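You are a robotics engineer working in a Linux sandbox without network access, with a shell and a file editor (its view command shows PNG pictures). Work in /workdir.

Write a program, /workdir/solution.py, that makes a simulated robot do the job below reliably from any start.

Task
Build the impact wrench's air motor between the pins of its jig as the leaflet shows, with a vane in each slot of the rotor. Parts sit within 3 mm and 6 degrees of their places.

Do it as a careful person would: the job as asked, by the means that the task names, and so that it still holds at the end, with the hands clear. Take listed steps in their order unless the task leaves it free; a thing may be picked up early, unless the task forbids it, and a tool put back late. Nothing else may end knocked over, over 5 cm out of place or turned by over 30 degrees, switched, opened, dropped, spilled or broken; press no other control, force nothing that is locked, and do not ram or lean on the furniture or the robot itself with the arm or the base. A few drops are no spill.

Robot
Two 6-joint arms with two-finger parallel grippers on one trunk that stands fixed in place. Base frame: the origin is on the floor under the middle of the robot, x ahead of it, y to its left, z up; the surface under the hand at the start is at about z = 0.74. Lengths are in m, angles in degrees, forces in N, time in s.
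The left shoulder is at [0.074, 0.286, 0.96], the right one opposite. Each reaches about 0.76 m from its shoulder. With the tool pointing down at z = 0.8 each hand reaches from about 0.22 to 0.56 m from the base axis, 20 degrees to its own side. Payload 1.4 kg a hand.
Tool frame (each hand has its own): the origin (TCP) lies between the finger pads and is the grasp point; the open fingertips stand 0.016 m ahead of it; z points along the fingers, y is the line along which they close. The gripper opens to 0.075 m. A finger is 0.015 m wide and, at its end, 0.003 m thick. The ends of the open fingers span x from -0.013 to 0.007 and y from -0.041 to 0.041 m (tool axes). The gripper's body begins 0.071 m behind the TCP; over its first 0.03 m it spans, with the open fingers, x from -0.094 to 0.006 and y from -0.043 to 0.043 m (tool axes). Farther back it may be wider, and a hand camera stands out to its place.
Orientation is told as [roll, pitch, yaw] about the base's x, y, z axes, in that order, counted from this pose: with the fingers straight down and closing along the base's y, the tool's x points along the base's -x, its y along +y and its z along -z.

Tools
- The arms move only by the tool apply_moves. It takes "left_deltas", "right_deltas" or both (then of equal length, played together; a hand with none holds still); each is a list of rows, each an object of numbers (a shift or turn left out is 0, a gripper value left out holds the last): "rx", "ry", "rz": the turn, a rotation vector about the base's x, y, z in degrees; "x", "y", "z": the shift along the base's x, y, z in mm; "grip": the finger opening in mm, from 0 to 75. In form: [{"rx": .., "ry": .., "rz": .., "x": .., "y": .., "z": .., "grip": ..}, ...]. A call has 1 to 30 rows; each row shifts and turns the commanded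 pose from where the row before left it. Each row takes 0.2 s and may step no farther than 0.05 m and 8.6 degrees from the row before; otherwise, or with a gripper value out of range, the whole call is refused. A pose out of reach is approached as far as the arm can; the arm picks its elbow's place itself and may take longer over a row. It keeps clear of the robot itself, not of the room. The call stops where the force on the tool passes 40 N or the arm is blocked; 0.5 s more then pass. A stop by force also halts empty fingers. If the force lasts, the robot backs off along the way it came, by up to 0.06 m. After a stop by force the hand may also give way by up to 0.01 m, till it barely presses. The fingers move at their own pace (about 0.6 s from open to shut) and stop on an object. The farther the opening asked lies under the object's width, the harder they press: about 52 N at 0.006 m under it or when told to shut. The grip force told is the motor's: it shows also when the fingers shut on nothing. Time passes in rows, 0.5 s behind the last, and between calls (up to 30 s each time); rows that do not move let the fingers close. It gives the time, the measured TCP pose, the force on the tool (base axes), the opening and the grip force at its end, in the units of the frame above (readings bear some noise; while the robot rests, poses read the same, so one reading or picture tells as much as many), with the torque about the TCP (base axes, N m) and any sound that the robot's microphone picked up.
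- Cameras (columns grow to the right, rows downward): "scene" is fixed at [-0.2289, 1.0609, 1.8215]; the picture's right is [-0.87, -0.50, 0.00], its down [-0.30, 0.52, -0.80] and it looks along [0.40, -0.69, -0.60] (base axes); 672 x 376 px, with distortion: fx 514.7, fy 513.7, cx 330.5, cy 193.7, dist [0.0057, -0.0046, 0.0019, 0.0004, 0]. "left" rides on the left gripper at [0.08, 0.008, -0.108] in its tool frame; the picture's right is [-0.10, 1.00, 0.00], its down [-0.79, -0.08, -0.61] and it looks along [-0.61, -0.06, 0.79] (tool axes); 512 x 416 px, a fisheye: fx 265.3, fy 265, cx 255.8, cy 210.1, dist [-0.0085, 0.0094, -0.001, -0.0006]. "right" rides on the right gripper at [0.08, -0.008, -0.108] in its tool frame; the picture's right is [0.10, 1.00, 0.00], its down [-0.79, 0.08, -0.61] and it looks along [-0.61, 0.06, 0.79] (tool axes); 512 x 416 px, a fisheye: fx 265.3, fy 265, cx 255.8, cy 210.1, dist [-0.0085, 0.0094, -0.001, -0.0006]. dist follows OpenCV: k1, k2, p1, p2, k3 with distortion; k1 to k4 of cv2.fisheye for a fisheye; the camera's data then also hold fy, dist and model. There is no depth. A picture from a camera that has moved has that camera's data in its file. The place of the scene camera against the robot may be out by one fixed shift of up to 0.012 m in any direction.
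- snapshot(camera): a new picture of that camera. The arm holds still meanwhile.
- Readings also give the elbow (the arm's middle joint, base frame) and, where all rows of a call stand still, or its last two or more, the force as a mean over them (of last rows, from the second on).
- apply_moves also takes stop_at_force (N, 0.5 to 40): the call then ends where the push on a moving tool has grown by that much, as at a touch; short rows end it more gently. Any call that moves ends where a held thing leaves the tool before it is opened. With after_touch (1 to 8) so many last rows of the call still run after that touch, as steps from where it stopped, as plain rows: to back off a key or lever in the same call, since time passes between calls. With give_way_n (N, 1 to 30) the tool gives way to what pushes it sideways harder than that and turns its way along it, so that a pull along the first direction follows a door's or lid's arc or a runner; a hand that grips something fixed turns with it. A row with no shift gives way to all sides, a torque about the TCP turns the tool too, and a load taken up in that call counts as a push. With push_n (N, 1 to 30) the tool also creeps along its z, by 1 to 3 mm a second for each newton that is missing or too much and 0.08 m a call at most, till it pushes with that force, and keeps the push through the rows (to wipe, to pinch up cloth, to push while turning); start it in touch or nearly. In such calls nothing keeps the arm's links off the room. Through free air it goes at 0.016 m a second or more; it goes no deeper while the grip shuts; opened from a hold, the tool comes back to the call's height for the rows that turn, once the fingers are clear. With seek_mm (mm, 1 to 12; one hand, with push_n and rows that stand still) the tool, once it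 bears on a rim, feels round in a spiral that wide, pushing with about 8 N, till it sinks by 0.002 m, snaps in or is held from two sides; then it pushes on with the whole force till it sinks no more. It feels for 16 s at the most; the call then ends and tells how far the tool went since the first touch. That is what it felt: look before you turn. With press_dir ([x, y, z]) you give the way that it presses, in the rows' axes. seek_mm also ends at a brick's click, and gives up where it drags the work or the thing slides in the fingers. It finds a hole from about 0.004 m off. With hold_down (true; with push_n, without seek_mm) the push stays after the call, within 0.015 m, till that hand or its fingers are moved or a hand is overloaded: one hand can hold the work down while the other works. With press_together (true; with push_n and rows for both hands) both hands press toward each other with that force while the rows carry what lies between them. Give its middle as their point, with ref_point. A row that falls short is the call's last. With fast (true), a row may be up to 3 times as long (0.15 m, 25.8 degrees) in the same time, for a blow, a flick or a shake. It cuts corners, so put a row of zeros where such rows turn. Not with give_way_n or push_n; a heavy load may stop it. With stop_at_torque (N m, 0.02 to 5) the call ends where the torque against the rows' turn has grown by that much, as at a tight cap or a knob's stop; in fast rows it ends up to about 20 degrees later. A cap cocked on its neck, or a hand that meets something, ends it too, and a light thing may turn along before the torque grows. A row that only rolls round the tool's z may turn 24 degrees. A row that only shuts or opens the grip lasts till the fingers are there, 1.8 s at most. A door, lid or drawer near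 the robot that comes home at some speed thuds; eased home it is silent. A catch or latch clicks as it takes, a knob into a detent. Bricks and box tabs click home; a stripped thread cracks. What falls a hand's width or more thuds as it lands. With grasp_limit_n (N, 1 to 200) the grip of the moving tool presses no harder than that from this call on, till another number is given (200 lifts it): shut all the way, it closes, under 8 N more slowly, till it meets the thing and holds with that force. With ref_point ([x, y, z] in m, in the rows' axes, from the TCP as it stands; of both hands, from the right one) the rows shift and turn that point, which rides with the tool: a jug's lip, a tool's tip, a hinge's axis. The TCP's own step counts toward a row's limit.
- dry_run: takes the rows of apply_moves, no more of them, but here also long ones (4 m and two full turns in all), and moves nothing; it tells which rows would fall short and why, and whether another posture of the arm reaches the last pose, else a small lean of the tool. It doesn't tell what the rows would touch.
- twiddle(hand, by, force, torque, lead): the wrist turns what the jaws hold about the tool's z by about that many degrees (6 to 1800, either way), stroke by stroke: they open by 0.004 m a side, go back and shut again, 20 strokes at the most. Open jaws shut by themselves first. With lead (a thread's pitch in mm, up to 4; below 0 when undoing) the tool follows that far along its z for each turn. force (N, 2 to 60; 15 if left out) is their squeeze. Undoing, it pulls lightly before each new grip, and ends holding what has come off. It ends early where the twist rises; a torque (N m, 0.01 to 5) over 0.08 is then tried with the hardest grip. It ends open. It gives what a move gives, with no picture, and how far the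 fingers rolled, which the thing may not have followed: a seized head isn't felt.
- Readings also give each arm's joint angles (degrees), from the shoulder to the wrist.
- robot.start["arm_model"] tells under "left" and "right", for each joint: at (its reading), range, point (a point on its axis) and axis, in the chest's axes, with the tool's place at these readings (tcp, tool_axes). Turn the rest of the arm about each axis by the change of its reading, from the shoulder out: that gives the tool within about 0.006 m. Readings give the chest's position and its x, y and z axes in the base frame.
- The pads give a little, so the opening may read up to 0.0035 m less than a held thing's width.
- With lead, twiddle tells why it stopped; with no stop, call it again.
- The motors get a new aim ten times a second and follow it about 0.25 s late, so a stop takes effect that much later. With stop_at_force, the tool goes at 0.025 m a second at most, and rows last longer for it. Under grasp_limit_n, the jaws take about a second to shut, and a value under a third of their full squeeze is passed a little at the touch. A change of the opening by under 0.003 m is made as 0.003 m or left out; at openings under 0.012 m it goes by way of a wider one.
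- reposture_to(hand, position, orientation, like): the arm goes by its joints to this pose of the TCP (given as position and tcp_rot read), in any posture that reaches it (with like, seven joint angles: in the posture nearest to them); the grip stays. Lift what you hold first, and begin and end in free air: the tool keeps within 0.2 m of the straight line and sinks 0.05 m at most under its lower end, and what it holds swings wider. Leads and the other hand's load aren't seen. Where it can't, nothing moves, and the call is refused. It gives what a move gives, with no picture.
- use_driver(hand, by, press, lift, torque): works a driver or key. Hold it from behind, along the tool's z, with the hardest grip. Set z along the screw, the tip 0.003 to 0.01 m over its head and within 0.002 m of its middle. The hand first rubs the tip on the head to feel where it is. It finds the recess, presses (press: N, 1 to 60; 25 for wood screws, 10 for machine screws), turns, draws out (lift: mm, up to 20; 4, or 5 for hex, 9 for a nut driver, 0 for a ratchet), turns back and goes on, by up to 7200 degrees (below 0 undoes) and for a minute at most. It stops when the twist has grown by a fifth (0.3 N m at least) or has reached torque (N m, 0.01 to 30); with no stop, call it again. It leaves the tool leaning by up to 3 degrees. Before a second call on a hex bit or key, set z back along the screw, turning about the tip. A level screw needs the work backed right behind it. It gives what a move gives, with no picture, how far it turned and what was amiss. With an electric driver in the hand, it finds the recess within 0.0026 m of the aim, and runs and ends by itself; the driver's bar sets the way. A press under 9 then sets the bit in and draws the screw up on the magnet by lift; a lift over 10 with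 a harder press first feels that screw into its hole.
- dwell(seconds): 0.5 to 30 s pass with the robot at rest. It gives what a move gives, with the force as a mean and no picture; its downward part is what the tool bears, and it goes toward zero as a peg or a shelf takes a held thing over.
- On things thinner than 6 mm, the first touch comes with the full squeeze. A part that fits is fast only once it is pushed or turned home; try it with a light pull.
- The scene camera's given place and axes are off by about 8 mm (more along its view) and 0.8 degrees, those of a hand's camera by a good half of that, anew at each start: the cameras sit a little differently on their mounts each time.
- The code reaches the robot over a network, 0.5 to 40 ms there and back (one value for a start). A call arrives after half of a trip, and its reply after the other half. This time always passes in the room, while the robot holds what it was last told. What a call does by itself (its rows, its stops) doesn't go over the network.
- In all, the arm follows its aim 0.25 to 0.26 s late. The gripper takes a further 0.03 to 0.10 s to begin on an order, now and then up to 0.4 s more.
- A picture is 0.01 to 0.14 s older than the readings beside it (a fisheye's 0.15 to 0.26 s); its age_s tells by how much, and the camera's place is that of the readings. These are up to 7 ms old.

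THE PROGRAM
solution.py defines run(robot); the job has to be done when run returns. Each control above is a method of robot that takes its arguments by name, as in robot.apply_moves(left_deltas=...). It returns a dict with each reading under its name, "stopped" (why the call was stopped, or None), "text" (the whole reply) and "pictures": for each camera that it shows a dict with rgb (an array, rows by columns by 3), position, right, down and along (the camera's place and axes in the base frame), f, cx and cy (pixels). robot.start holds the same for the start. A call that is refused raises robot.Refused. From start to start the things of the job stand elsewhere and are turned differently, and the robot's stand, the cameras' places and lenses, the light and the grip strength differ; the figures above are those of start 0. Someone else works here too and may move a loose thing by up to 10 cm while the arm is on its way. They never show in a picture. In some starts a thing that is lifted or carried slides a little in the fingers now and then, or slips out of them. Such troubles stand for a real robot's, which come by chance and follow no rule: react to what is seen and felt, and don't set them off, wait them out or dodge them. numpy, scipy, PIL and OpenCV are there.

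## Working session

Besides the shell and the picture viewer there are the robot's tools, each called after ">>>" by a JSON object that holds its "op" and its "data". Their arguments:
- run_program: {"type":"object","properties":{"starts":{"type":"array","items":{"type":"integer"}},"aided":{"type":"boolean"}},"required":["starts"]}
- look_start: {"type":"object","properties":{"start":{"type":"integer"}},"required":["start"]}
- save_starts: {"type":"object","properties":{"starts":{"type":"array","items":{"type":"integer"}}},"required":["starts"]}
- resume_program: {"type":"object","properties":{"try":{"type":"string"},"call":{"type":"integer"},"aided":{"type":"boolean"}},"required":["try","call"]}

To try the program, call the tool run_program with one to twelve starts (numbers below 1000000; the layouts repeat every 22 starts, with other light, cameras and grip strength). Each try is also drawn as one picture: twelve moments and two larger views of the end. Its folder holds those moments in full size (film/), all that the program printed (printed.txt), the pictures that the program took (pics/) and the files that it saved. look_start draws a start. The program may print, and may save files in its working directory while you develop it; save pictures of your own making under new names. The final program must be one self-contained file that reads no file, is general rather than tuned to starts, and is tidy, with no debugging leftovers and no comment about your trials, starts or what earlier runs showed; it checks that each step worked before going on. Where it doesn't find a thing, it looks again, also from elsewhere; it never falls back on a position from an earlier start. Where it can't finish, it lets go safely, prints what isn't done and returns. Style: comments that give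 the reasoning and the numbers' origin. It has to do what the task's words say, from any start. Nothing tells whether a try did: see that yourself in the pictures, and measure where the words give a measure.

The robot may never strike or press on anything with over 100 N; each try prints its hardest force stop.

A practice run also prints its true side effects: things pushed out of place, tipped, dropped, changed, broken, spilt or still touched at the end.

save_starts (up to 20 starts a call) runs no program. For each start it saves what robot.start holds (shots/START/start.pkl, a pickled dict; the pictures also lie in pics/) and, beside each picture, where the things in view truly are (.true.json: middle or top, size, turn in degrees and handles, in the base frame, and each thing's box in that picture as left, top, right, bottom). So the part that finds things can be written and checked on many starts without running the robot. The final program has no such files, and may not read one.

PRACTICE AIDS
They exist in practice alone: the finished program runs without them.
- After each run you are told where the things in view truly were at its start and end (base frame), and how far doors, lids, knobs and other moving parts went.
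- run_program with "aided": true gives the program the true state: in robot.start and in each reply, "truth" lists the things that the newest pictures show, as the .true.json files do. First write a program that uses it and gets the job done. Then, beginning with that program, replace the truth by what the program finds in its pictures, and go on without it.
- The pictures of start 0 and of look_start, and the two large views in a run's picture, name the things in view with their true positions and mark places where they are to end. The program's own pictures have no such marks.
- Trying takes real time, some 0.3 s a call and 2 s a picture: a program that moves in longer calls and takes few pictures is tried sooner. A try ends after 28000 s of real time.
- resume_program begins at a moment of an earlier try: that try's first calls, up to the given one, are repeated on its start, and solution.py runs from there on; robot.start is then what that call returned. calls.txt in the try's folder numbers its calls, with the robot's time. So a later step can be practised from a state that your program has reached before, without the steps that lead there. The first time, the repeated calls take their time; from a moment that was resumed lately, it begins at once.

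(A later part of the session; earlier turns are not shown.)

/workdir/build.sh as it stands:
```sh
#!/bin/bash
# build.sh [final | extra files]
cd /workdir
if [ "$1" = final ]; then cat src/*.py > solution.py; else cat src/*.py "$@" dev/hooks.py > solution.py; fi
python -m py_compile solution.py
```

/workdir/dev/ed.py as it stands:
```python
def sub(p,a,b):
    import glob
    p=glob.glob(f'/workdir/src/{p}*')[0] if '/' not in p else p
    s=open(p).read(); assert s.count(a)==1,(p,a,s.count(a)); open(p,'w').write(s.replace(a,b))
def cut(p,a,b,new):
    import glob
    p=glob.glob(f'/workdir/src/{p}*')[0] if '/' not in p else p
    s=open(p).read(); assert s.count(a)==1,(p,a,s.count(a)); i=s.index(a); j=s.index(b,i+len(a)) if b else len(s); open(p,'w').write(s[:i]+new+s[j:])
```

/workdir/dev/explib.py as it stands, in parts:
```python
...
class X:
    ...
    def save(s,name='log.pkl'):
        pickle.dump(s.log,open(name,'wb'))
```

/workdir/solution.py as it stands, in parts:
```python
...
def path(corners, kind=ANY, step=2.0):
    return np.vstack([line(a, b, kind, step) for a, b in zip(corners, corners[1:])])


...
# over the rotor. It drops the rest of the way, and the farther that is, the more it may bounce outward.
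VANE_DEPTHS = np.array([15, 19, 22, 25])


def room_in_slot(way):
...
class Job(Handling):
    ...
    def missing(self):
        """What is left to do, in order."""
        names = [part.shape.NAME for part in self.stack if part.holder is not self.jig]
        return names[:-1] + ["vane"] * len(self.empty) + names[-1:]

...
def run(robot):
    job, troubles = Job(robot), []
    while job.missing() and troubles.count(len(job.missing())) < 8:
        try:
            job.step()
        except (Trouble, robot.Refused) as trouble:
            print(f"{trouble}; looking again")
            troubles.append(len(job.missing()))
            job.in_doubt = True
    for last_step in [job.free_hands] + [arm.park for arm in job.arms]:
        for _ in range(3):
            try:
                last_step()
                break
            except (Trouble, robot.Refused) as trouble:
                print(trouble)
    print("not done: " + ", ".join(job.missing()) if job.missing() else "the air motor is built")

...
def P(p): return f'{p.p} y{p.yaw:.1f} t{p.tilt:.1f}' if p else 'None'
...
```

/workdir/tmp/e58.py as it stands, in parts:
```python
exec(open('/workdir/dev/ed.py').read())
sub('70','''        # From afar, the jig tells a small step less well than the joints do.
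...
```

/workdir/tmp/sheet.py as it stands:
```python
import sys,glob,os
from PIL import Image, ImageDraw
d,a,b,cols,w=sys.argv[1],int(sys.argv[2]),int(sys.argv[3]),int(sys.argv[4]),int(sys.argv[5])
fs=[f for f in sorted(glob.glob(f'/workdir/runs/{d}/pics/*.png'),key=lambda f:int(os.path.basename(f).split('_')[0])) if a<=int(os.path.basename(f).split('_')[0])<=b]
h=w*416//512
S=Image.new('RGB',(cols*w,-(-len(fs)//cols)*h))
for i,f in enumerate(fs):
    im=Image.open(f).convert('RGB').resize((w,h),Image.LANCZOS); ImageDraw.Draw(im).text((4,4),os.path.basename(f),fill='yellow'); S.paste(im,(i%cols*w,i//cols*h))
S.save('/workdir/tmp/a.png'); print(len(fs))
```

View /workdir/tmp/a.png

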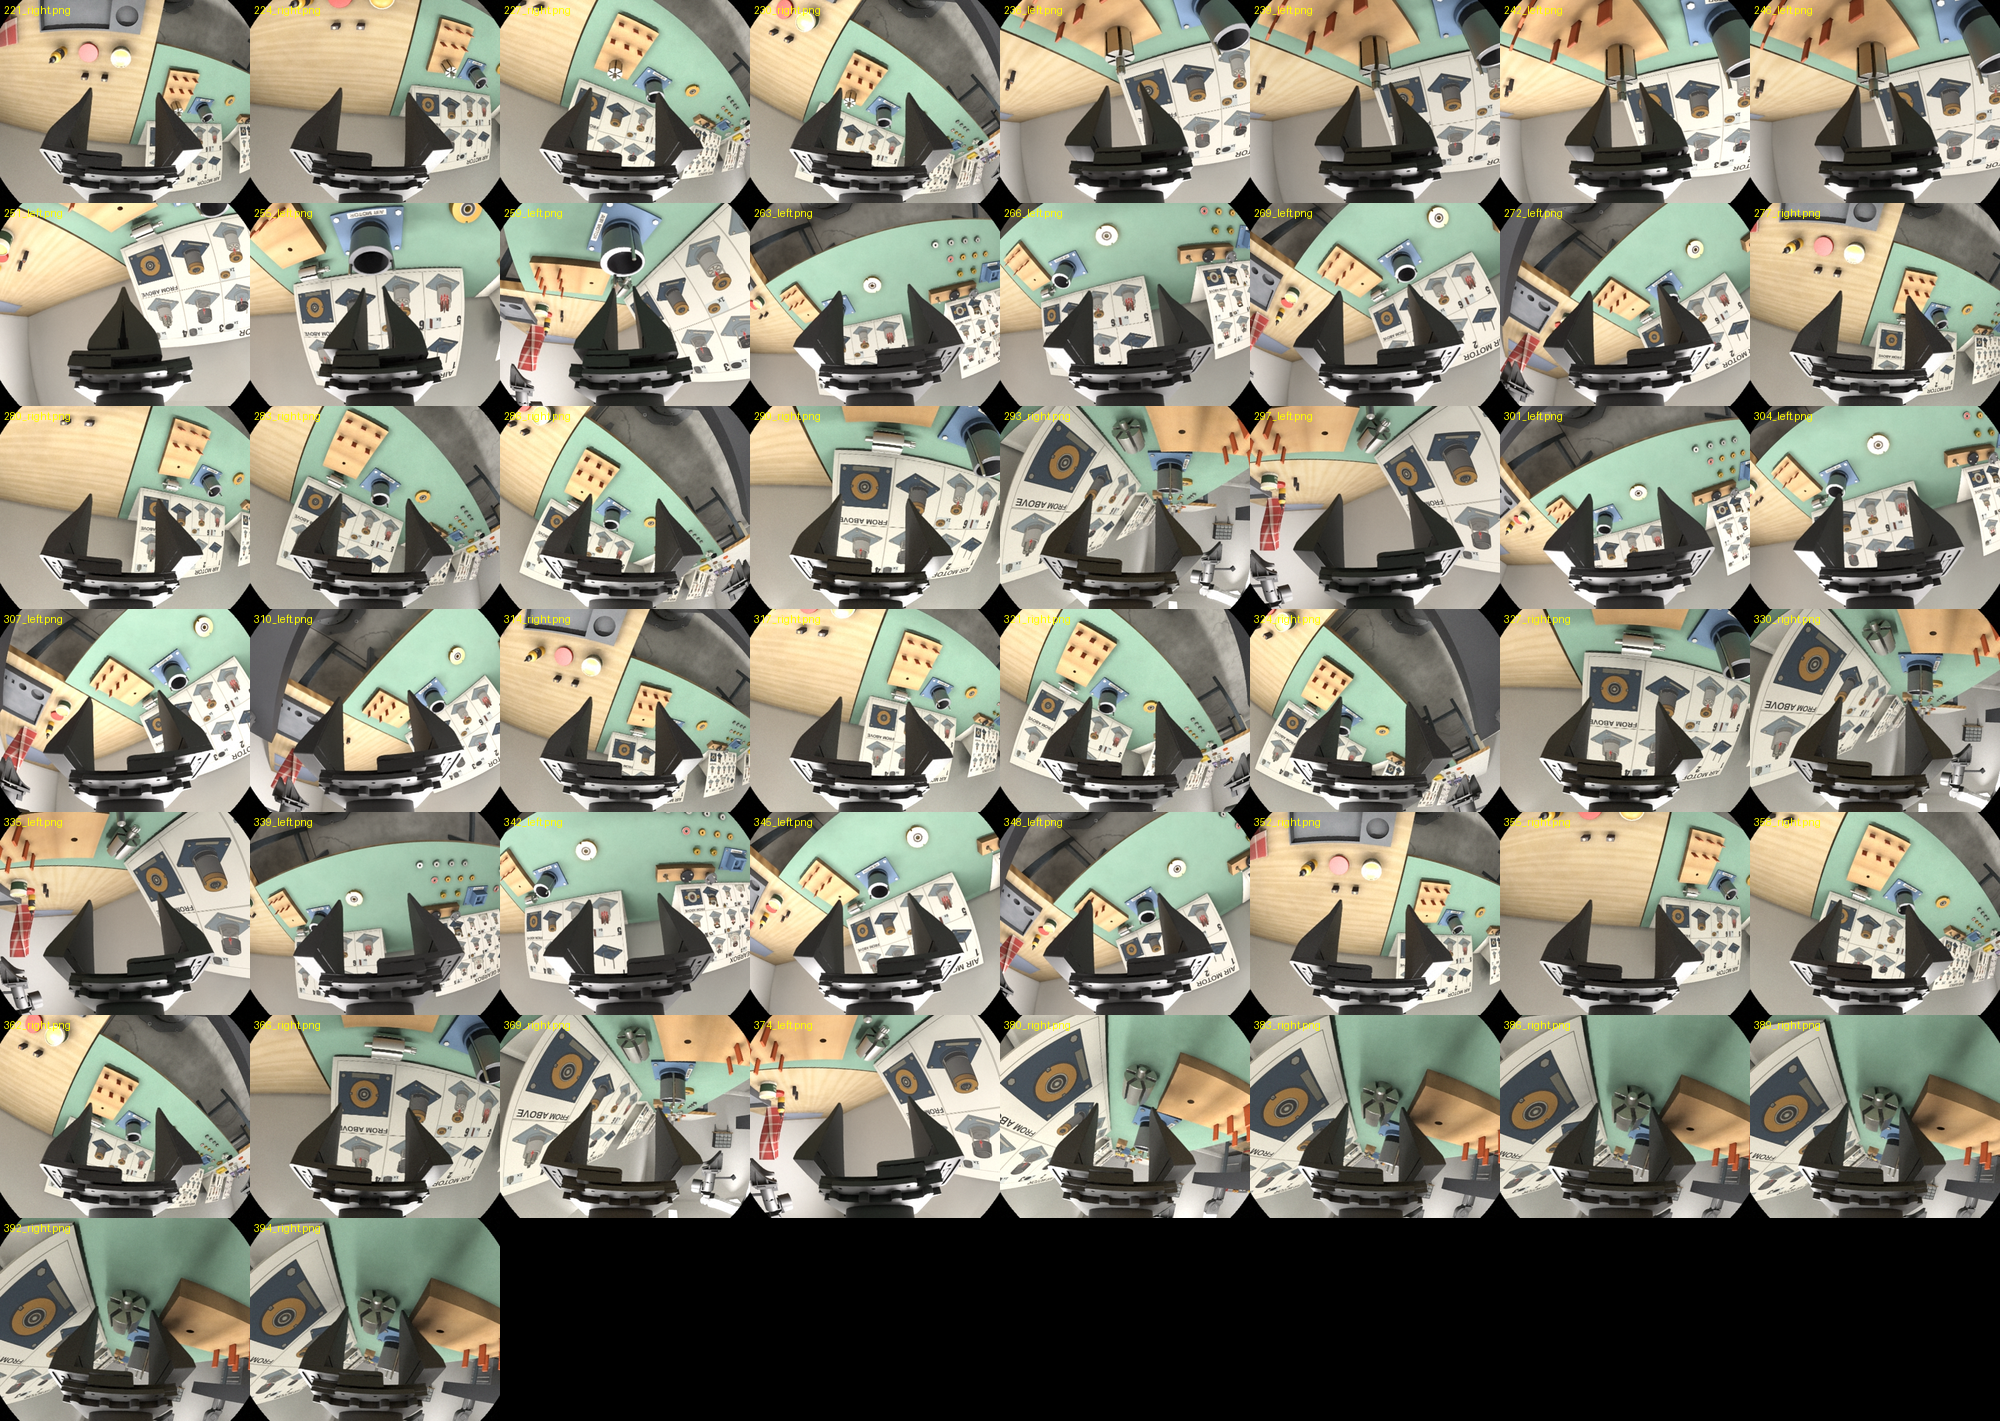

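```bash
cd /workdir && python - <<'E'
exec(open('dev/ed.py').read())
sub('90','''VANE_DEPTHS = np.array([15, 19, 22, 25])
''','''VANE_DEPTHS = np.array([15, 19, 22, 25])
MOST_TROUBLES = 14  # with one part: enough for it to slip twice, and to fall where a hand hardly fits
''')
sub('90','troubles.count(len(job.missing())) < 8:','troubles.count(len(job.missing())) < MOST_TROUBLES:')
E
./build.sh final; diff solution.py tmp/solution_final_064.py; awk 'length>120' solution.py
```

```text
1930d1929
< MOST_TROUBLES = 14  # with one part: enough for it to slip twice, and to fall where a hand hardly fits
2270c2269
<     while job.missing() and troubles.count(len(job.missing())) < MOST_TROUBLES:
---
>     while job.missing() and troubles.count(len(job.missing())) < 8:
```

>>> {"op": "run_program", "data": {"starts": [611,612,613,614,615,616,617,618,619,620,621]}}

```text
start 611: the program ran to its end; ended at 746 s after 503 calls; force stops 0; side effects: none; picture: runs/066_start611/film.png
truly, at the start (base frame, m): black end plate middle [0.447, 0.164, 0.746], turned -135.0 degrees; motor cylinder middle [0.458, 0.265, 0.76], turned 7.0 degrees; slotted rotor middle [0.583, -0.098, 0.762], turned -102.0 degrees; bronze end plate middle [0.393, 0.047, 0.746], turned -54.0 degrees; fibre vane middle [0.391, -0.06, 0.764], turned -94.0 degrees; fibre vane middle [0.436, -0.063, 0.764], turned -94.0 degrees; fibre vane middle [0.389, -0.094, 0.764], turned -94.0 degrees; fibre vane middle [0.434, -0.098, 0.764], turned -94.0 degrees; fibre vane middle [0.386, -0.129, 0.764], turned -94.0 degrees; fibre vane middle [0.431, -0.133, 0.764], turned -94.0 degrees; chisel grease pot middle [0.346, -0.287, 0.76], turned -90.0 degrees; vane rack middle [0.452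, -0.099, 0.749], turned -94.0 degrees; spare motor brush middle [0.421, -0.327, 0.754], turned -90.0 degrees; care kit tray middle [0.181, -0.382, 0.752], turned -90.0 degrees; red pot lid middle [0.348, -0.377, 0.745], turned 90.0 degrees; spare motor brush middle [0.421, -0.387, 0.754], turned -90.0 degrees
truly, at the end (base frame, m): black end plate middle [0.501, 0.056, 0.762], turned -90.0 degrees; motor cylinder middle [0.501, 0.055, 0.788], turned -90.0 degrees; slotted rotor middle [0.501, 0.056, 0.793], turned -90.0 degrees; bronze end plate middle [0.501, 0.056, 0.814], turned -90.0 degrees; small oil bottle middle [0.346, -0.457, 0.783], turned -90.0 degrees; red pot lid middle [0.348, -0.377, 0.745], turned 90.0 degrees; care kit tray middle [0.181, -0.382, 0.752], turned -90.0 degrees; chisel grease pot middle [0.346, -0.287, 0.76], turned -90.0 degrees; spare motor brush middle [0.421, -0.387, 0.754], turned -90.0 degrees; spare motor brush middle [0.421, -0.327, 0.754], turned -90.0 degrees; motor pinion middle [0.546, 0.398, 0.772], turned -90.0 degrees; shaft rack middle [0.546, 0.47, 0.753], turned -90.0 degrees; vane rack middle [0.452, -0.099, 0.749], turned -95.0 degrees
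the air motor is built

start 612: the program ran to its end; ended at 844 s after 542 calls; force stops 0; side effects: none; picture: runs/066_start612/film.png
truly, at the start (base frame, m): black end plate middle [0.384, 0.111, 0.746], turned 101.0 degrees; motor cylinder middle [0.493, 0.127, 0.76], turned -112.0 degrees; slotted rotor middle [0.548, -0.148, 0.758], turned -123.0 degrees; bronze end plate middle [0.391, 0.025, 0.746], turned -100.0 degrees; fibre vane middle [0.371, -0.062, 0.764], turned -110.0 degrees; fibre vane middle [0.414, -0.078, 0.764], turned -110.0 degrees; fibre vane middle [0.359, -0.095, 0.764], turned -110.0 degrees; fibre vane middle [0.402, -0.111, 0.764], turned -110.0 degrees; fibre vane middle [0.347, -0.128, 0.764], turned -110.0 degrees; fibre vane middle [0.39, -0.144, 0.764], turned -110.0 degrees; vane rack middle [0.419, -0.117, 0.749], turned -110.0 degrees; chisel grease pot middle [0.346, -0.337, 0.76], turned -90.0 degrees; spare motor brush middle [0.421, -0.377, 0.754], turned -90.0 degrees; care kit tray middle [0.181, -0.432, 0.752], turned -90.0 degrees; red pot lid middle [0.348, -0.428, 0.745], turned 90.0 degrees; steel planet gear middle [0.366, 0.354, 0.746], turned -90.0 degrees
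truly, at the end (base frame, m): black end plate middle [0.501, 0.005, 0.762], turned 90.0 degrees; motor cylinder middle [0.501, 0.005, 0.788], turned -90.0 degrees; slotted rotor middle [0.501, 0.005, 0.793], turned -29.0 degrees; bronze end plate middle [0.501, 0.005, 0.814], turned -90.0 degrees; fibre vane middle [0.49, 0.011, 0.788], turned -28.0 degrees; fibre vane middle [0.491, -0.001, 0.788], turned 32.0 degrees; fibre vane middle [0.501, 0.018, 0.788], turned -89.0 degrees; fibre vane middle [0.513, 0.012, 0.788], turned -149.0 degrees; fibre vane middle [0.512, -0.001, 0.788], turned -29.0 degrees; chisel grease pot middle [0.346, -0.337, 0.76], turned -90.0 degrees; care kit tray middle [0.181, -0.432, 0.752], turned -90.0 degrees; small oil bottle middle [0.346, -0.507, 0.783], turned -90.0 degrees; red pot lid middle [0.348, -0.428, 0.745], turned 90.0 degrees; spare motor brush middle [0.421, -0.377, 0.754], turned -90.0 degrees; spare motor brush middle [0.421, -0.437, 0.754], turned -90.0 degrees; shaft rack middle [0.546, 0.42, 0.753], turned -90.0 degrees
the rotor has slipped from the fingers; looking again
the air motor is built

start 613: the program ran to its end; ended at 817 s after 541 calls; force stops 0; side effects: none; picture: runs/066_start613/film.png
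truly, at the start (base frame, m): black end plate middle [0.366, 0.193, 0.746], turned 17.0 degrees; motor cylinder middle [0.416, -0.024, 0.76], turned -48.0 degrees; slotted rotor middle [0.525, -0.161, 0.783], turned -99.0 degrees; bronze end plate middle [0.54, 0.211, 0.746], turned -121.0 degrees; fibre vane middle [0.422, -0.108, 0.764], turned -99.0 degrees; fibre vane middle [0.466, -0.116, 0.764], turned -99.0 degrees; fibre vane middle [0.416, -0.143, 0.764], turned -99.0 degrees; fibre vane middle [0.46, -0.15, 0.764], turned -99.0 degrees; fibre vane middle [0.41, -0.177, 0.764], turned -99.0 degrees; fibre vane middle [0.454, -0.185, 0.764], turned -99.0 degrees; chisel grease pot middle [0.346, -0.337, 0.76], turned -90.0 degrees; vane rack middle [0.478, -0.153, 0.749], turned -99.0 degrees; spare motor brush middle [0.421, -0.377, 0.754], turned -90.0 degrees; care kit tray middle [0.181, -0.432, 0.752], turned -90.0 degrees; red pot lid middle [0.348, -0.428, 0.745], turned 90.0 degrees; steel planet gear middle [0.366, 0.354, 0.746], turned -90.0 degrees
truly, at the end (base frame, m): black end plate middle [0.501, 0.005, 0.762], turned 90.0 degrees; motor cylinder middle [0.501, 0.005, 0.788], turned -91.0 degrees; slotted rotor middle [0.501, 0.005, 0.793], turned -89.0 degrees; bronze end plate middle [0.501, 0.005, 0.814], turned -90.0 degrees; chisel grease pot middle [0.346, -0.337, 0.76], turned -90.0 degrees; care kit tray middle [0.181, -0.432, 0.752], turned -90.0 degrees; red pot lid middle [0.348, -0.428, 0.745], turned 90.0 degrees; small oil bottle middle [0.346, -0.507, 0.783], turned -90.0 degrees; steel planet gear middle [0.366, 0.458, 0.746], turned -90.0 degrees; spare motor brush middle [0.421, -0.377, 0.754], turned -90.0 degrees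; spare motor brush middle [0.421, -0.437, 0.754], turned -90.0 degrees; steel planet gear middle [0.366, 0.51, 0.746], turned -90.0 degrees; small ball bearing middle [0.421, 0.405, 0.744], turned -90.0 degrees; bronze planet gear middle [0.421, 0.453, 0.745], turned -90.0 degrees; bronze planet gear middle [0.421, 0.505, 0.745], turned -90.0 degrees; knurled nut middle [0.476, 0.44, 0.749], turned 90.0 degrees
the black end plate is not where it was; looking again
the air motor is built

start 614: the program ran to its end; ended at 717 s after 508 calls; force stops 0; side effects: none; picture: runs/066_start614/film.png
truly, at the start (base frame, m): black end plate middle [0.481, 0.154, 0.746], turned -97.0 degrees; motor cylinder middle [0.415, 0.032, 0.76], turned -165.0 degrees; slotted rotor middle [0.59, -0.088, 0.783], turned -81.0 degrees; bronze end plate middle [0.536, 0.315, 0.746], turned 126.0 degrees; fibre vane middle [0.475, -0.071, 0.764], turned -81.0 degrees; fibre vane middle [0.519, -0.064, 0.764], turned -81.0 degrees; fibre vane middle [0.48, -0.106, 0.764], turned -81.0 degrees; fibre vane middle [0.525, -0.099, 0.764], turned -81.0 degrees; fibre vane middle [0.486, -0.14, 0.764], turned -81.0 degrees; fibre vane middle [0.53, -0.133, 0.764], turned -81.0 degrees; small oil bottle middle [0.396, -0.457, 0.783], turned -90.0 degrees; care kit tray middle [0.231, -0.382, 0.752], turned -90.0 degrees; steel planet gear middle [0.416, 0.456, 0.746], turned -90.0 degrees; steel planet gear middle [0.416, 0.404, 0.746], turned -90.0 degrees; steel planet gear middle [0.416, 0.508, 0.746], turned -90.0 degrees; red pot lid middle [0.398, -0.378, 0.745], turned 90.0 degrees
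truly, at the end (base frame, m): black end plate middle [0.551, 0.055, 0.762], turned -90.0 degrees; motor cylinder middle [0.551, 0.055, 0.788], turned -90.0 degrees; slotted rotor middle [0.551, 0.055, 0.793], turned -91.0 degrees; bronze end plate middle [0.551, 0.055, 0.814], turned 90.0 degrees; care kit tray middle [0.231, -0.382, 0.752], turned -90.0 degrees; small oil bottle middle [0.396, -0.457, 0.783], turned -90.0 degrees; red pot lid middle [0.398, -0.378, 0.745], turned 90.0 degrees; steel planet gear middle [0.416, 0.404, 0.746], turned -90.0 degrees; chisel grease pot middle [0.396, -0.287, 0.76], turned -90.0 degrees; steel planet gear middle [0.416, 0.456, 0.746], turned -90.0 degrees; steel planet gear middle [0.416, 0.508, 0.746], turned -90.0 degrees; spare motor brush middle [0.471, -0.387, 0.754], turned -90.0 degrees; spare motor brush middle [0.471, -0.327, 0.754], turned -90.0 degrees; small ball bearing middle [0.471, 0.455, 0.744], turned -90.0 degrees; steel planet gear middle [0.416, 0.56, 0.746], turned -90.0 degrees; bronze planet gear middle [0.471, 0.503, 0.745], turned -90.0 degrees
the air motor is built

start 615: the program ran to its end; ended at 710 s after 516 calls; force stops 0; side effects: none; picture: runs/066_start615/film.png
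truly, at the start (base frame, m): black end plate middle [0.427, 0.081, 0.746], turned -134.0 degrees; motor cylinder middle [0.569, 0.199, 0.76], turned -135.0 degrees; slotted rotor middle [0.558, -0.085, 0.783], turned -88.0 degrees; bronze end plate middle [0.462, 0.295, 0.746], turned -117.0 degrees; fibre vane middle [0.446, -0.054, 0.764], turned -88.0 degrees; fibre vane middle [0.491, -0.052, 0.764], turned -88.0 degrees; fibre vane middle [0.448, -0.089, 0.764], turned -88.0 degrees; fibre vane middle [0.492, -0.087, 0.764], turned -88.0 degrees; fibre vane middle [0.449, -0.124, 0.764], turned -88.0 degrees; fibre vane middle [0.494, -0.122, 0.764], turned -88.0 degrees; chisel grease pot middle [0.396, -0.287, 0.76], turned -90.0 degrees; care kit tray middle [0.231, -0.382, 0.752], turned -90.0 degrees; vane rack middle [0.51, -0.087, 0.749], turned -88.0 degrees; spare motor brush middle [0.471, -0.327, 0.754], turned -90.0 degrees; red pot lid middle [0.398, -0.377, 0.745], turned 90.0 degrees; spare motor brush middle [0.471, -0.387, 0.754], turned -90.0 degrees
truly, at the end (base frame, m): black end plate middle [0.551, 0.055, 0.762], turned -90.0 degrees; motor cylinder middle [0.551, 0.055, 0.788], turned -90.0 degrees; slotted rotor middle [0.551, 0.055, 0.793], turned -91.0 degrees; bronze end plate middle [0.551, 0.055, 0.814], turned -90.0 degrees; care kit tray middle [0.231, -0.382, 0.752], turned -90.0 degrees; small oil bottle middle [0.396, -0.457, 0.783], turned -90.0 degrees; red pot lid middle [0.398, -0.377, 0.745], turned 90.0 degrees; steel planet gear middle [0.416, 0.404, 0.746], turned -90.0 degrees; chisel grease pot middle [0.396, -0.287, 0.76], turned -90.0 degrees; steel planet gear middle [0.416, 0.456, 0.746], turned -90.0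 degrees; steel planet gear middle [0.416, 0.508, 0.746], turned -90.0 degrees; spare motor brush middle [0.471, -0.387, 0.754], turned -90.0 degrees; spare motor brush middle [0.471, -0.327, 0.754], turned -90.0 degrees; small ball bearing middle [0.471, 0.455, 0.744], turned -90.0 degrees; bronze planet gear middle [0.471, 0.503, 0.745], turned -90.0 degrees; bronze planet gear middle [0.471, 0.555, 0.745], turned -90.0 degrees
the air motor is built

start 616: the program ran to its end; ended at 788 s after 530 calls; force stops 0; side effects: none; picture: runs/066_start616/film.png
truly, at the start (base frame, m): black end plate middle [0.399, 0.132, 0.746], turned -38.0 degrees; motor cylinder middle [0.384, -0.029, 0.76], turned -17.0 degrees; slotted rotor middle [0.511, -0.147, 0.783], turned -91.0 degrees; bronze end plate middle [0.528, 0.141, 0.746], turned -145.0 degrees; fibre vane middle [0.401, -0.111, 0.764], turned -91.0 degrees; fibre vane middle [0.446, -0.111, 0.764], turned -91.0 degrees; fibre vane middle [0.4, -0.146, 0.764], turned -91.0 degrees; fibre vane middle [0.445, -0.146, 0.764], turned -91.0 degrees; fibre vane middle [0.4, -0.181, 0.764], turned -91.0 degrees; fibre vane middle [0.445, -0.181, 0.764], turned -91.0 degrees; chisel grease pot middle [0.346, -0.337, 0.76], turned -90.0 degrees; spare motor brush middle [0.421, -0.377, 0.754], turned -90.0 degrees; vane rack middle [0.463, -0.146, 0.749], turned -91.0 degrees; red pot lid middle [0.348, -0.427, 0.745], turned 90.0 degrees; care kit tray middle [0.181, -0.432, 0.752], turned -90.0 degrees; spare motor brush middle [0.421, -0.437, 0.754], turned -90.0 degrees
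truly, at the end (base frame, m): black end plate middle [0.501, 0.005, 0.762], turned -90.0 degrees; motor cylinder middle [0.501, 0.005, 0.788], turned -90.0 degrees; slotted rotor middle [0.501, 0.005, 0.793], turned -151.0 degrees; bronze end plate middle [0.501, 0.005, 0.814], turned -90.0 degrees; chisel grease pot middle [0.346, -0.337, 0.76], turned -90.0 degrees; care kit tray middle [0.181, -0.432, 0.752], turned -90.0 degrees; red pot lid middle [0.348, -0.427, 0.745], turned 90.0 degrees; small oil bottle middle [0.346, -0.507, 0.783], turned -90.0 degrees; steel planet gear middle [0.366, 0.406, 0.746], turned -90.0 degrees; steel planet gear middle [0.366, 0.354, 0.746], turned -90.0 degrees; steel planet gear middle [0.366, 0.458, 0.746], turned -90.0 degrees; spare motor brush middle [0.421, -0.377, 0.754], turned -90.0 degrees; spare motor brush middle [0.421, -0.437, 0.754], turned -90.0 degrees; steel planet gear middle [0.366, 0.51, 0.746], turned -90.0 degrees; small ball bearing middle [0.421, 0.405, 0.744], turned -90.0 degrees; bronze planet gear middle [0.421, 0.453, 0.745], turned -90.0 degrees
the black end plate is not where it was; looking again
the air motor is built

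start 617: the program ran to its end; ended at 710 s after 501 calls; force stops 0; side effects: none; picture: runs/066_start617/film.png
truly, at the start (base frame, m): black end plate middle [0.428, 0.088, 0.746], turned 80.0 degrees; motor cylinder middle [0.523, 0.197, 0.76], turned 137.0 degrees; slotted rotor middle [0.617, -0.074, 0.776], turned 3.0 degrees; bronze end plate middle [0.435, 0.272, 0.746], turned -178.0 degrees; fibre vane middle [0.436, -0.084, 0.764], turned -79.0 degrees; fibre vane middle [0.48, -0.076, 0.764], turned -79.0 degrees; fibre vane middle [0.443, -0.118, 0.764], turned -79.0 degrees; fibre vane middle [0.487, -0.11, 0.764], turned -79.0 degrees; fibre vane middle [0.449, -0.153, 0.764], turned -79.0 degrees; fibre vane middle [0.493, -0.145, 0.764], turned -79.0 degrees; chisel grease pot middle [0.396, -0.287, 0.76], turned -90.0 degrees; care kit tray middle [0.231, -0.382, 0.752], turned -90.0 degrees; spare motor brush middle [0.471, -0.327, 0.754], turned -90.0 degrees; red pot lid middle [0.398, -0.378, 0.745], turned 90.0 degrees; vane rack middle [0.505, -0.107, 0.749], turned -79.0 degrees; spare motor brush middle [0.471, -0.387, 0.754], turned -90.0 degrees
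truly, at the end (base frame, m): black end plate middle [0.551, 0.055, 0.762], turned 90.0 degrees; motor cylinder middle [0.551, 0.055, 0.788], turned -90.0 degrees; slotted rotor middle [0.551, 0.055, 0.793], turned 90.0 degrees; bronze end plate middle [0.551, 0.055, 0.814], turned 90.0 degrees; care kit tray middle [0.231, -0.382, 0.752], turned -90.0 degrees; small oil bottle middle [0.396, -0.457, 0.783], turned -90.0 degrees; red pot lid middle [0.398, -0.378, 0.745], turned 90.0 degrees; chisel grease pot middle [0.396, -0.287, 0.76], turned -90.0 degrees; spare motor brush middle [0.471, -0.387, 0.754], turned -90.0 degrees; spare motor brush middle [0.471, -0.327, 0.754], turned -90.0 degrees; motor pinion middle [0.596, 0.398, 0.772], turned -90.0 degrees; black planet carrier middle [0.596, 0.462, 0.773], turned -90.0 degrees; shaft rack middle [0.596, 0.47, 0.753], turned -90.0 degrees
the air motor is built

start 618: the program ran to its end; ended at 775 s after 551 calls; force stops 0; side effects: none; picture: runs/066_start618/film.png
truly, at the start (base frame, m): black end plate middle [0.356, 0.16, 0.746], turned 86.0 degrees; motor cylinder middle [0.492, 0.245, 0.76], turned -131.0 degrees; slotted rotor middle [0.475, -0.11, 0.783], turned -90.0 degrees; bronze end plate middle [0.36, 0.012, 0.746], turned -54.0 degrees; fibre vane middle [0.365, -0.074, 0.764], turned -90.0 degrees; fibre vane middle [0.41, -0.075, 0.764], turned -90.0 degrees; fibre vane middle [0.364, -0.109, 0.764], turned -90.0 degrees; fibre vane middle [0.409, -0.11, 0.764], turned -90.0 degrees; fibre vane middle [0.364, -0.144, 0.764], turned -90.0 degrees; fibre vane middle [0.409, -0.145, 0.764], turned -90.0 degrees; chisel grease pot middle [0.346, -0.287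, 0.76], turned -90.0 degrees; vane rack middle [0.427, -0.11, 0.749], turned -90.0 degrees; spare motor brush middle [0.421, -0.327, 0.754], turned -90.0 degrees; care kit tray middle [0.181, -0.382, 0.752], turned -90.0 degrees; red pot lid middle [0.348, -0.377, 0.745], turned 90.0 degrees; spare motor brush middle [0.421, -0.387, 0.754], turned -90.0 degrees
truly, at the end (base frame, m): black end plate middle [0.501, 0.055, 0.762], turned 89.0 degrees; motor cylinder middle [0.501, 0.055, 0.788], turned -91.0 degrees; slotted rotor middle [0.501, 0.055, 0.793], turned -90.0 degrees; bronze end plate middle [0.501, 0.055, 0.814], turned -91.0 degrees; small oil bottle middle [0.346, -0.457, 0.783], turned -90.0 degrees; red pot lid middle [0.348, -0.377, 0.745], turned 90.0 degrees; care kit tray middle [0.181, -0.382, 0.752], turned -90.0 degrees; steel planet gear middle [0.366, 0.404, 0.746], turned -90.0 degrees; steel planet gear middle [0.366, 0.456, 0.746], turned -90.0 degrees; chisel grease pot middle [0.346, -0.287, 0.76], turned -90.0 degrees; spare motor brush middle [0.421, -0.387, 0.754], turned -90.0 degrees; spare motor brush middle [0.421, -0.327, 0.754], turned -90.0 degrees; small ball bearing middle [0.421, 0.455, 0.744], turned -90.0 degrees; bronze planet gear middle [0.421, 0.503, 0.745], turned -90.0 degrees; knurled nut middle [0.476, 0.49, 0.749], turned 90.0 degrees; knurled nut middle [0.476, 0.55, 0.749], turned 90.0 degrees
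the bronze end plate is not where it was; looking again
the air motor is built

start 619: the program ran to its end; ended at 698 s after 480 calls; force stops 0; side effects: none; picture: runs/066_start619/film.png
truly, at the start (base frame, m): black end plate middle [0.362, 0.206, 0.746], turned 124.0 degrees; motor cylinder middle [0.395, 0.04, 0.76], turned -20.0 degrees; slotted rotor middle [0.467, -0.163, 0.783], turned -101.0 degrees; bronze end plate middle [0.488, 0.123, 0.746], turned 51.0 degrees; fibre vane middle [0.364, -0.108, 0.764], turned -101.0 degrees; fibre vane middle [0.408, -0.116, 0.764], turned -101.0 degrees; fibre vane middle [0.358, -0.142, 0.764], turned -101.0 degrees; fibre vane middle [0.402, -0.151, 0.764], turned -101.0 degrees; fibre vane middle [0.351, -0.177, 0.764], turned -101.0 degrees; fibre vane middle [0.395, -0.185, 0.764], turned -101.0 degrees; chisel grease pot middle [0.346, -0.337, 0.76], turned -90.0 degrees; vane rack middle [0.419, -0.154, 0.749], turned -101.0 degrees; spare motor brush middle [0.421, -0.377, 0.754], turned -90.0 degrees; red pot lid middle [0.348, -0.428, 0.745], turned 90.0 degrees; spare motor brush middle [0.421, -0.437, 0.754], turned -90.0 degrees; care kit tray middle [0.181, -0.432, 0.752], turned -90.0 degrees
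truly, at the end (base frame, m): black end plate middle [0.501, 0.005, 0.762], turned 90.0 degrees; motor cylinder middle [0.501, 0.005, 0.788], turned -90.0 degrees; slotted rotor middle [0.501, 0.005, 0.793], turned -91.0 degrees; bronze end plate middle [0.501, 0.005, 0.814], turned 90.0 degrees; care kit tray middle [0.181, -0.432, 0.752], turned -90.0 degrees; chisel grease pot middle [0.346, -0.337, 0.76], turned -90.0 degrees; small oil bottle middle [0.346, -0.507, 0.783], turned -90.0 degrees; red pot lid middle [0.348, -0.428, 0.745], turned 90.0 degrees; steel planet gear middle [0.366, 0.406, 0.746], turned -90.0 degrees; steel planet gear middle [0.366, 0.354, 0.746], turned -90.0 degrees; steel planet gear middle [0.366, 0.458, 0.746], turned -90.0 degrees; spare motor brush middle [0.421, -0.377, 0.754], turned -90.0 degrees; spare motor brush middle [0.421, -0.437, 0.754], turned -90.0 degrees; steel planet gear middle [0.366, 0.51, 0.746], turned -90.0 degrees; small ball bearing middle [0.421, 0.405, 0.744], turned -90.0 degrees; bronze planet gear middle [0.421, 0.453, 0.745], turned -90.0 degrees
the air motor is built

start 620: the program ran to its end; ended at 596 s after 425 calls; force stops 0; side effects: none; picture: runs/066_start620/film.png
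truly, at the start (base frame, m): black end plate middle [0.374, 0.202, 0.746], turned 17.0 degrees; motor cylinder middle [0.401, 0.053, 0.76], turned 63.0 degrees; slotted rotor middle [0.532, -0.167, 0.783], turned -103.0 degrees; bronze end plate middle [0.518, 0.139, 0.746], turned 116.0 degrees; fibre vane middle [0.432, -0.107, 0.764], turned -103.0 degrees; fibre vane middle [0.476, -0.118, 0.764], turned -103.0 degrees; fibre vane middle [0.424, -0.141, 0.764], turned -103.0 degrees; fibre vane middle [0.468, -0.152, 0.764], turned -103.0 degrees; fibre vane middle [0.416, -0.175, 0.764], turned -103.0 degrees; fibre vane middle [0.46, -0.186, 0.764], turned -103.0 degrees; small oil bottle middle [0.346, -0.507, 0.783], turned -90.0 degrees; care kit tray middle [0.181, -0.432, 0.752], turned -90.0 degrees; red pot lid middle [0.348, -0.428, 0.745], turned 90.0 degrees; chisel grease pot middle [0.346, -0.337, 0.76], turned -90.0 degrees; spare motor brush middle [0.421, -0.437, 0.754], turned -90.0 degrees; steel planet gear middle [0.366, 0.354, 0.746], turned -90.0 degrees
truly, at the end (base frame, m): black end plate middle [0.501, 0.005, 0.762], turned -90.0 degrees; motor cylinder middle [0.501, 0.005, 0.788], turned -90.0 degrees; slotted rotor middle [0.501, 0.005, 0.793], turned -90.0 degrees; bronze end plate middle [0.501, 0.005, 0.814], turned 90.0 degrees; chisel grease pot middle [0.346, -0.337, 0.76], turned -90.0 degrees; care kit tray middle [0.181, -0.432, 0.752], turned -90.0 degrees; small oil bottle middle [0.346, -0.507, 0.783], turned -90.0 degrees; red pot lid middle [0.348, -0.428, 0.745], turned 90.0 degrees; steel planet gear middle [0.366, 0.406, 0.746], turned -90.0 degrees; steel planet gear middle [0.366, 0.354, 0.746], turned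 -90.0 degrees; steel planet gear middle [0.366, 0.458, 0.746], turned -90.0 degrees; steel planet gear middle [0.366, 0.51, 0.746], turned -90.0 degrees; spare motor brush middle [0.421, -0.377, 0.754], turned -90.0 degrees; spare motor brush middle [0.421, -0.437, 0.754], turned -90.0 degrees; small ball bearing middle [0.421, 0.405, 0.744], turned -90.0 degrees; bronze planet gear middle [0.421, 0.453, 0.745], turned -90.0 degrees
the air motor is built

start 621: the program ran to its end; ended at 648 s after 446 calls; force stops 0; side effects: none; picture: runs/066_start621/film.png
truly, at the start (base frame, m): black end plate middle [0.393, 0.077, 0.746], turned 154.0 degrees; motor cylinder middle [0.301, 0.023, 0.76], turned 131.0 degrees; slotted rotor middle [0.44, -0.135, 0.783], turned -105.0 degrees; bronze end plate middle [0.366, 0.207, 0.746], turned 127.0 degrees; fibre vane middle [0.341, -0.074, 0.764], turned -105.0 degrees; fibre vane middle [0.385, -0.085, 0.764], turned -105.0 degrees; fibre vane middle [0.332, -0.107, 0.764], turned -105.0 degrees; fibre vane middle [0.376, -0.119, 0.764], turned -105.0 degrees; fibre vane middle [0.324, -0.141, 0.764], turned -105.0 degrees; fibre vane middle [0.367, -0.153, 0.764], turned -105.0 degrees; chisel grease pot middle [0.296, -0.337, 0.76], turned -90.0 degrees; spare motor brush middle [0.371, -0.378, 0.754], turned -90.0 degrees; vane rack middle [0.393, -0.123, 0.749], turned -105.0 degrees; spare motor brush middle [0.371, -0.438, 0.754], turned -90.0 degrees; red pot lid middle [0.298, -0.428, 0.745], turned 90.0 degrees; small oil bottle middle [0.296, -0.507, 0.783], turned -90.0 degrees
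truly, at the end (base frame, m): black end plate middle [0.451, 0.005, 0.762], turned 90.0 degrees; motor cylinder middle [0.451, 0.005, 0.788], turned -91.0 degrees; slotted rotor middle [0.451, 0.005, 0.793], turned -90.0 degrees; bronze end plate middle [0.451, 0.005, 0.814], turned 90.0 degrees; chisel grease pot middle [0.296, -0.337, 0.76], turned -90.0 degrees; small oil bottle middle [0.296, -0.507, 0.783], turned -90.0 degrees; red pot lid middle [0.298, -0.428, 0.745], turned 90.0 degrees; steel planet gear middle [0.316, 0.406, 0.746], turned -90.0 degrees; steel planet gear middle [0.316, 0.354, 0.746], turned -90.0 degrees; steel planet gear middle [0.316, 0.458, 0.746], turned -90.0 degrees; spare motor brush middle [0.371, -0.378, 0.754], turned -90.0 degrees; spare motor brush middle [0.371, -0.438, 0.754], turned -90.0 degrees; small ball bearing middle [0.371, 0.405, 0.744], turned -90.0 degrees; bronze planet gear middle [0.371, 0.453, 0.745], turned -90.0 degrees; care kit tray middle [0.131, -0.432, 0.752], turned -90.0 degrees; knurled nut middle [0.426, 0.44, 0.749], turned 90.0 degrees
the air motor is built
```

```bash
cd /workdir && cp solution.py tmp/solution_final_066.py && cat runs/066_start611/pics/005_left.json | head -c 700; cat > tmp/vs.py <<'E'
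import sys,glob,os,json,numpy as np,cv2
from PIL import Image, ImageDraw
JIG={0:(.501,.005),1:(.551,.055),2:(.501,.055),3:(.501,.005),4:(.501,.005),5:(.451,.005),6:(.551,.055),7:(.551,.005),8:(.501,.055),9:(.501,.005),10:(.501,-.045),11:(.501,.005),12:(.501,.005),13:(.601,-.045),14:(.551,.005),15:(.501,.005),16:(.501,.055),17:(.501,.055),18:(.501,.005),19:(.501,.005),20:(.551,.055),21:(.551,.055)}
tiles=[]
for d in sorted(glob.glob(f'/workdir/runs/{sys.argv[1]}_*')):
    s=int(d.split('start')[1]); P=np.r_[JIG[s%22],.808]
    fs=sorted(glob.glob(d+'/pics/*[tl].png'),key=lambda f:int(os.path.basename(f).split('_')[0]))[-24:]
    c=[]
    for f in fs:
        j=json.load(open(f[:-3]+'json')); q=np.array([j['right'],j['down'],j['along']])@(P-j['position'])
        dist=np.linalg.norm(q); r=np.hypot(*q[:2]); u=np.array([j['cx'],j['cy']])+j['f']*np.arctan2(r,q[2])*q[:2]/r
        steep=(j['position'][2]-P[2])/dist
        if dist>.22 or steep<.45: continue
        im=Image.open(f).convert('RGB'); h=j['f']*.042/dist
        t=im.crop((int(u[0]-h),int(u[1]-h),int(u[0]+h),int(u[1]+h))).resize((300,300),Image.LANCZOS)
        a=np.asarray(t).astype(float)+6; red=(a[...,0]/a[...,1]>1.55)&(a[...,0]>50)&(a[...,1]/a[...,2]<1.6)
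        n,_,st,_=cv2.connectedComponentsWithStats(np.uint8(red)); c.append((min((st[1:,4]>25).sum(),6),int(os.path.basename(f).split('_')[0]),t))
    c.sort(key=lambda x:x[:2])
    for k,n,t in c[-2:]:
        ImageDraw.Draw(t).text((4,4),f'{s} pic {n}',fill='yellow'); tiles.append(t)
S=Image.new('RGB',(6*300,-(-len(tiles)//6)*300))
for i,t in enumerate(tiles): S.paste(t,(i%6*300,i//6*300))
S.save('/workdir/tmp/a.png')
E
python tmp/vs.py 066
```

```text
{"position": [0.2955, 0.2647, 1.0896], "right": [0.2668, 0.9638, 0.0032], "down": [0.7577, -0.2119, 0.6171], "along": [0.5954, -0.1622, -0.7868], "f": 265.3, "cx": 255.8, "cy": 210.1, "fy": 265.0, "dist": [-0.0085, 0.0094, -0.001, -0.0006], "model": "fisheye", "age_s": 0.229}
```

View /workdir/tmp/a.png

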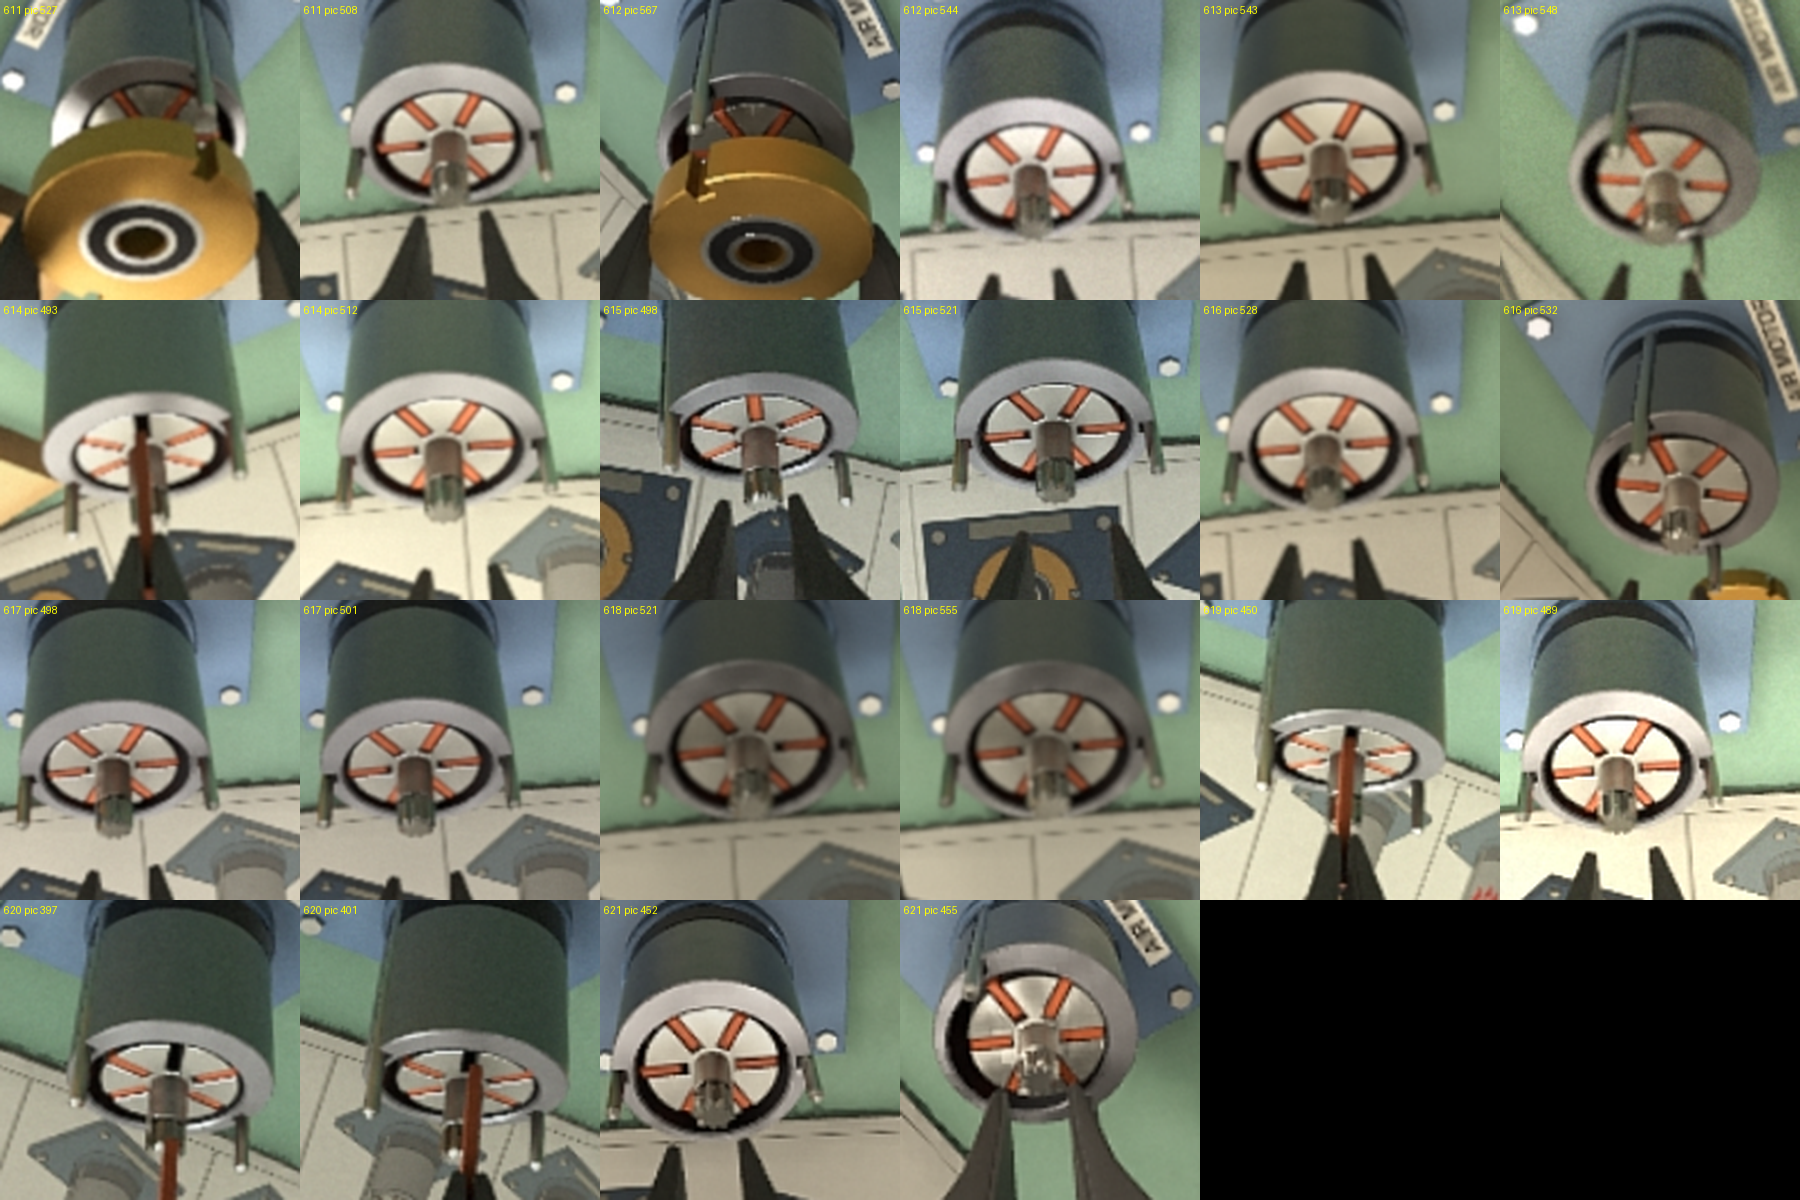

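```bash
cd /workdir && python tmp/sheet.py 066_start620 410 436 4 480; cmp solution.py tmp/solution_final_066.py
```

```text
8
```

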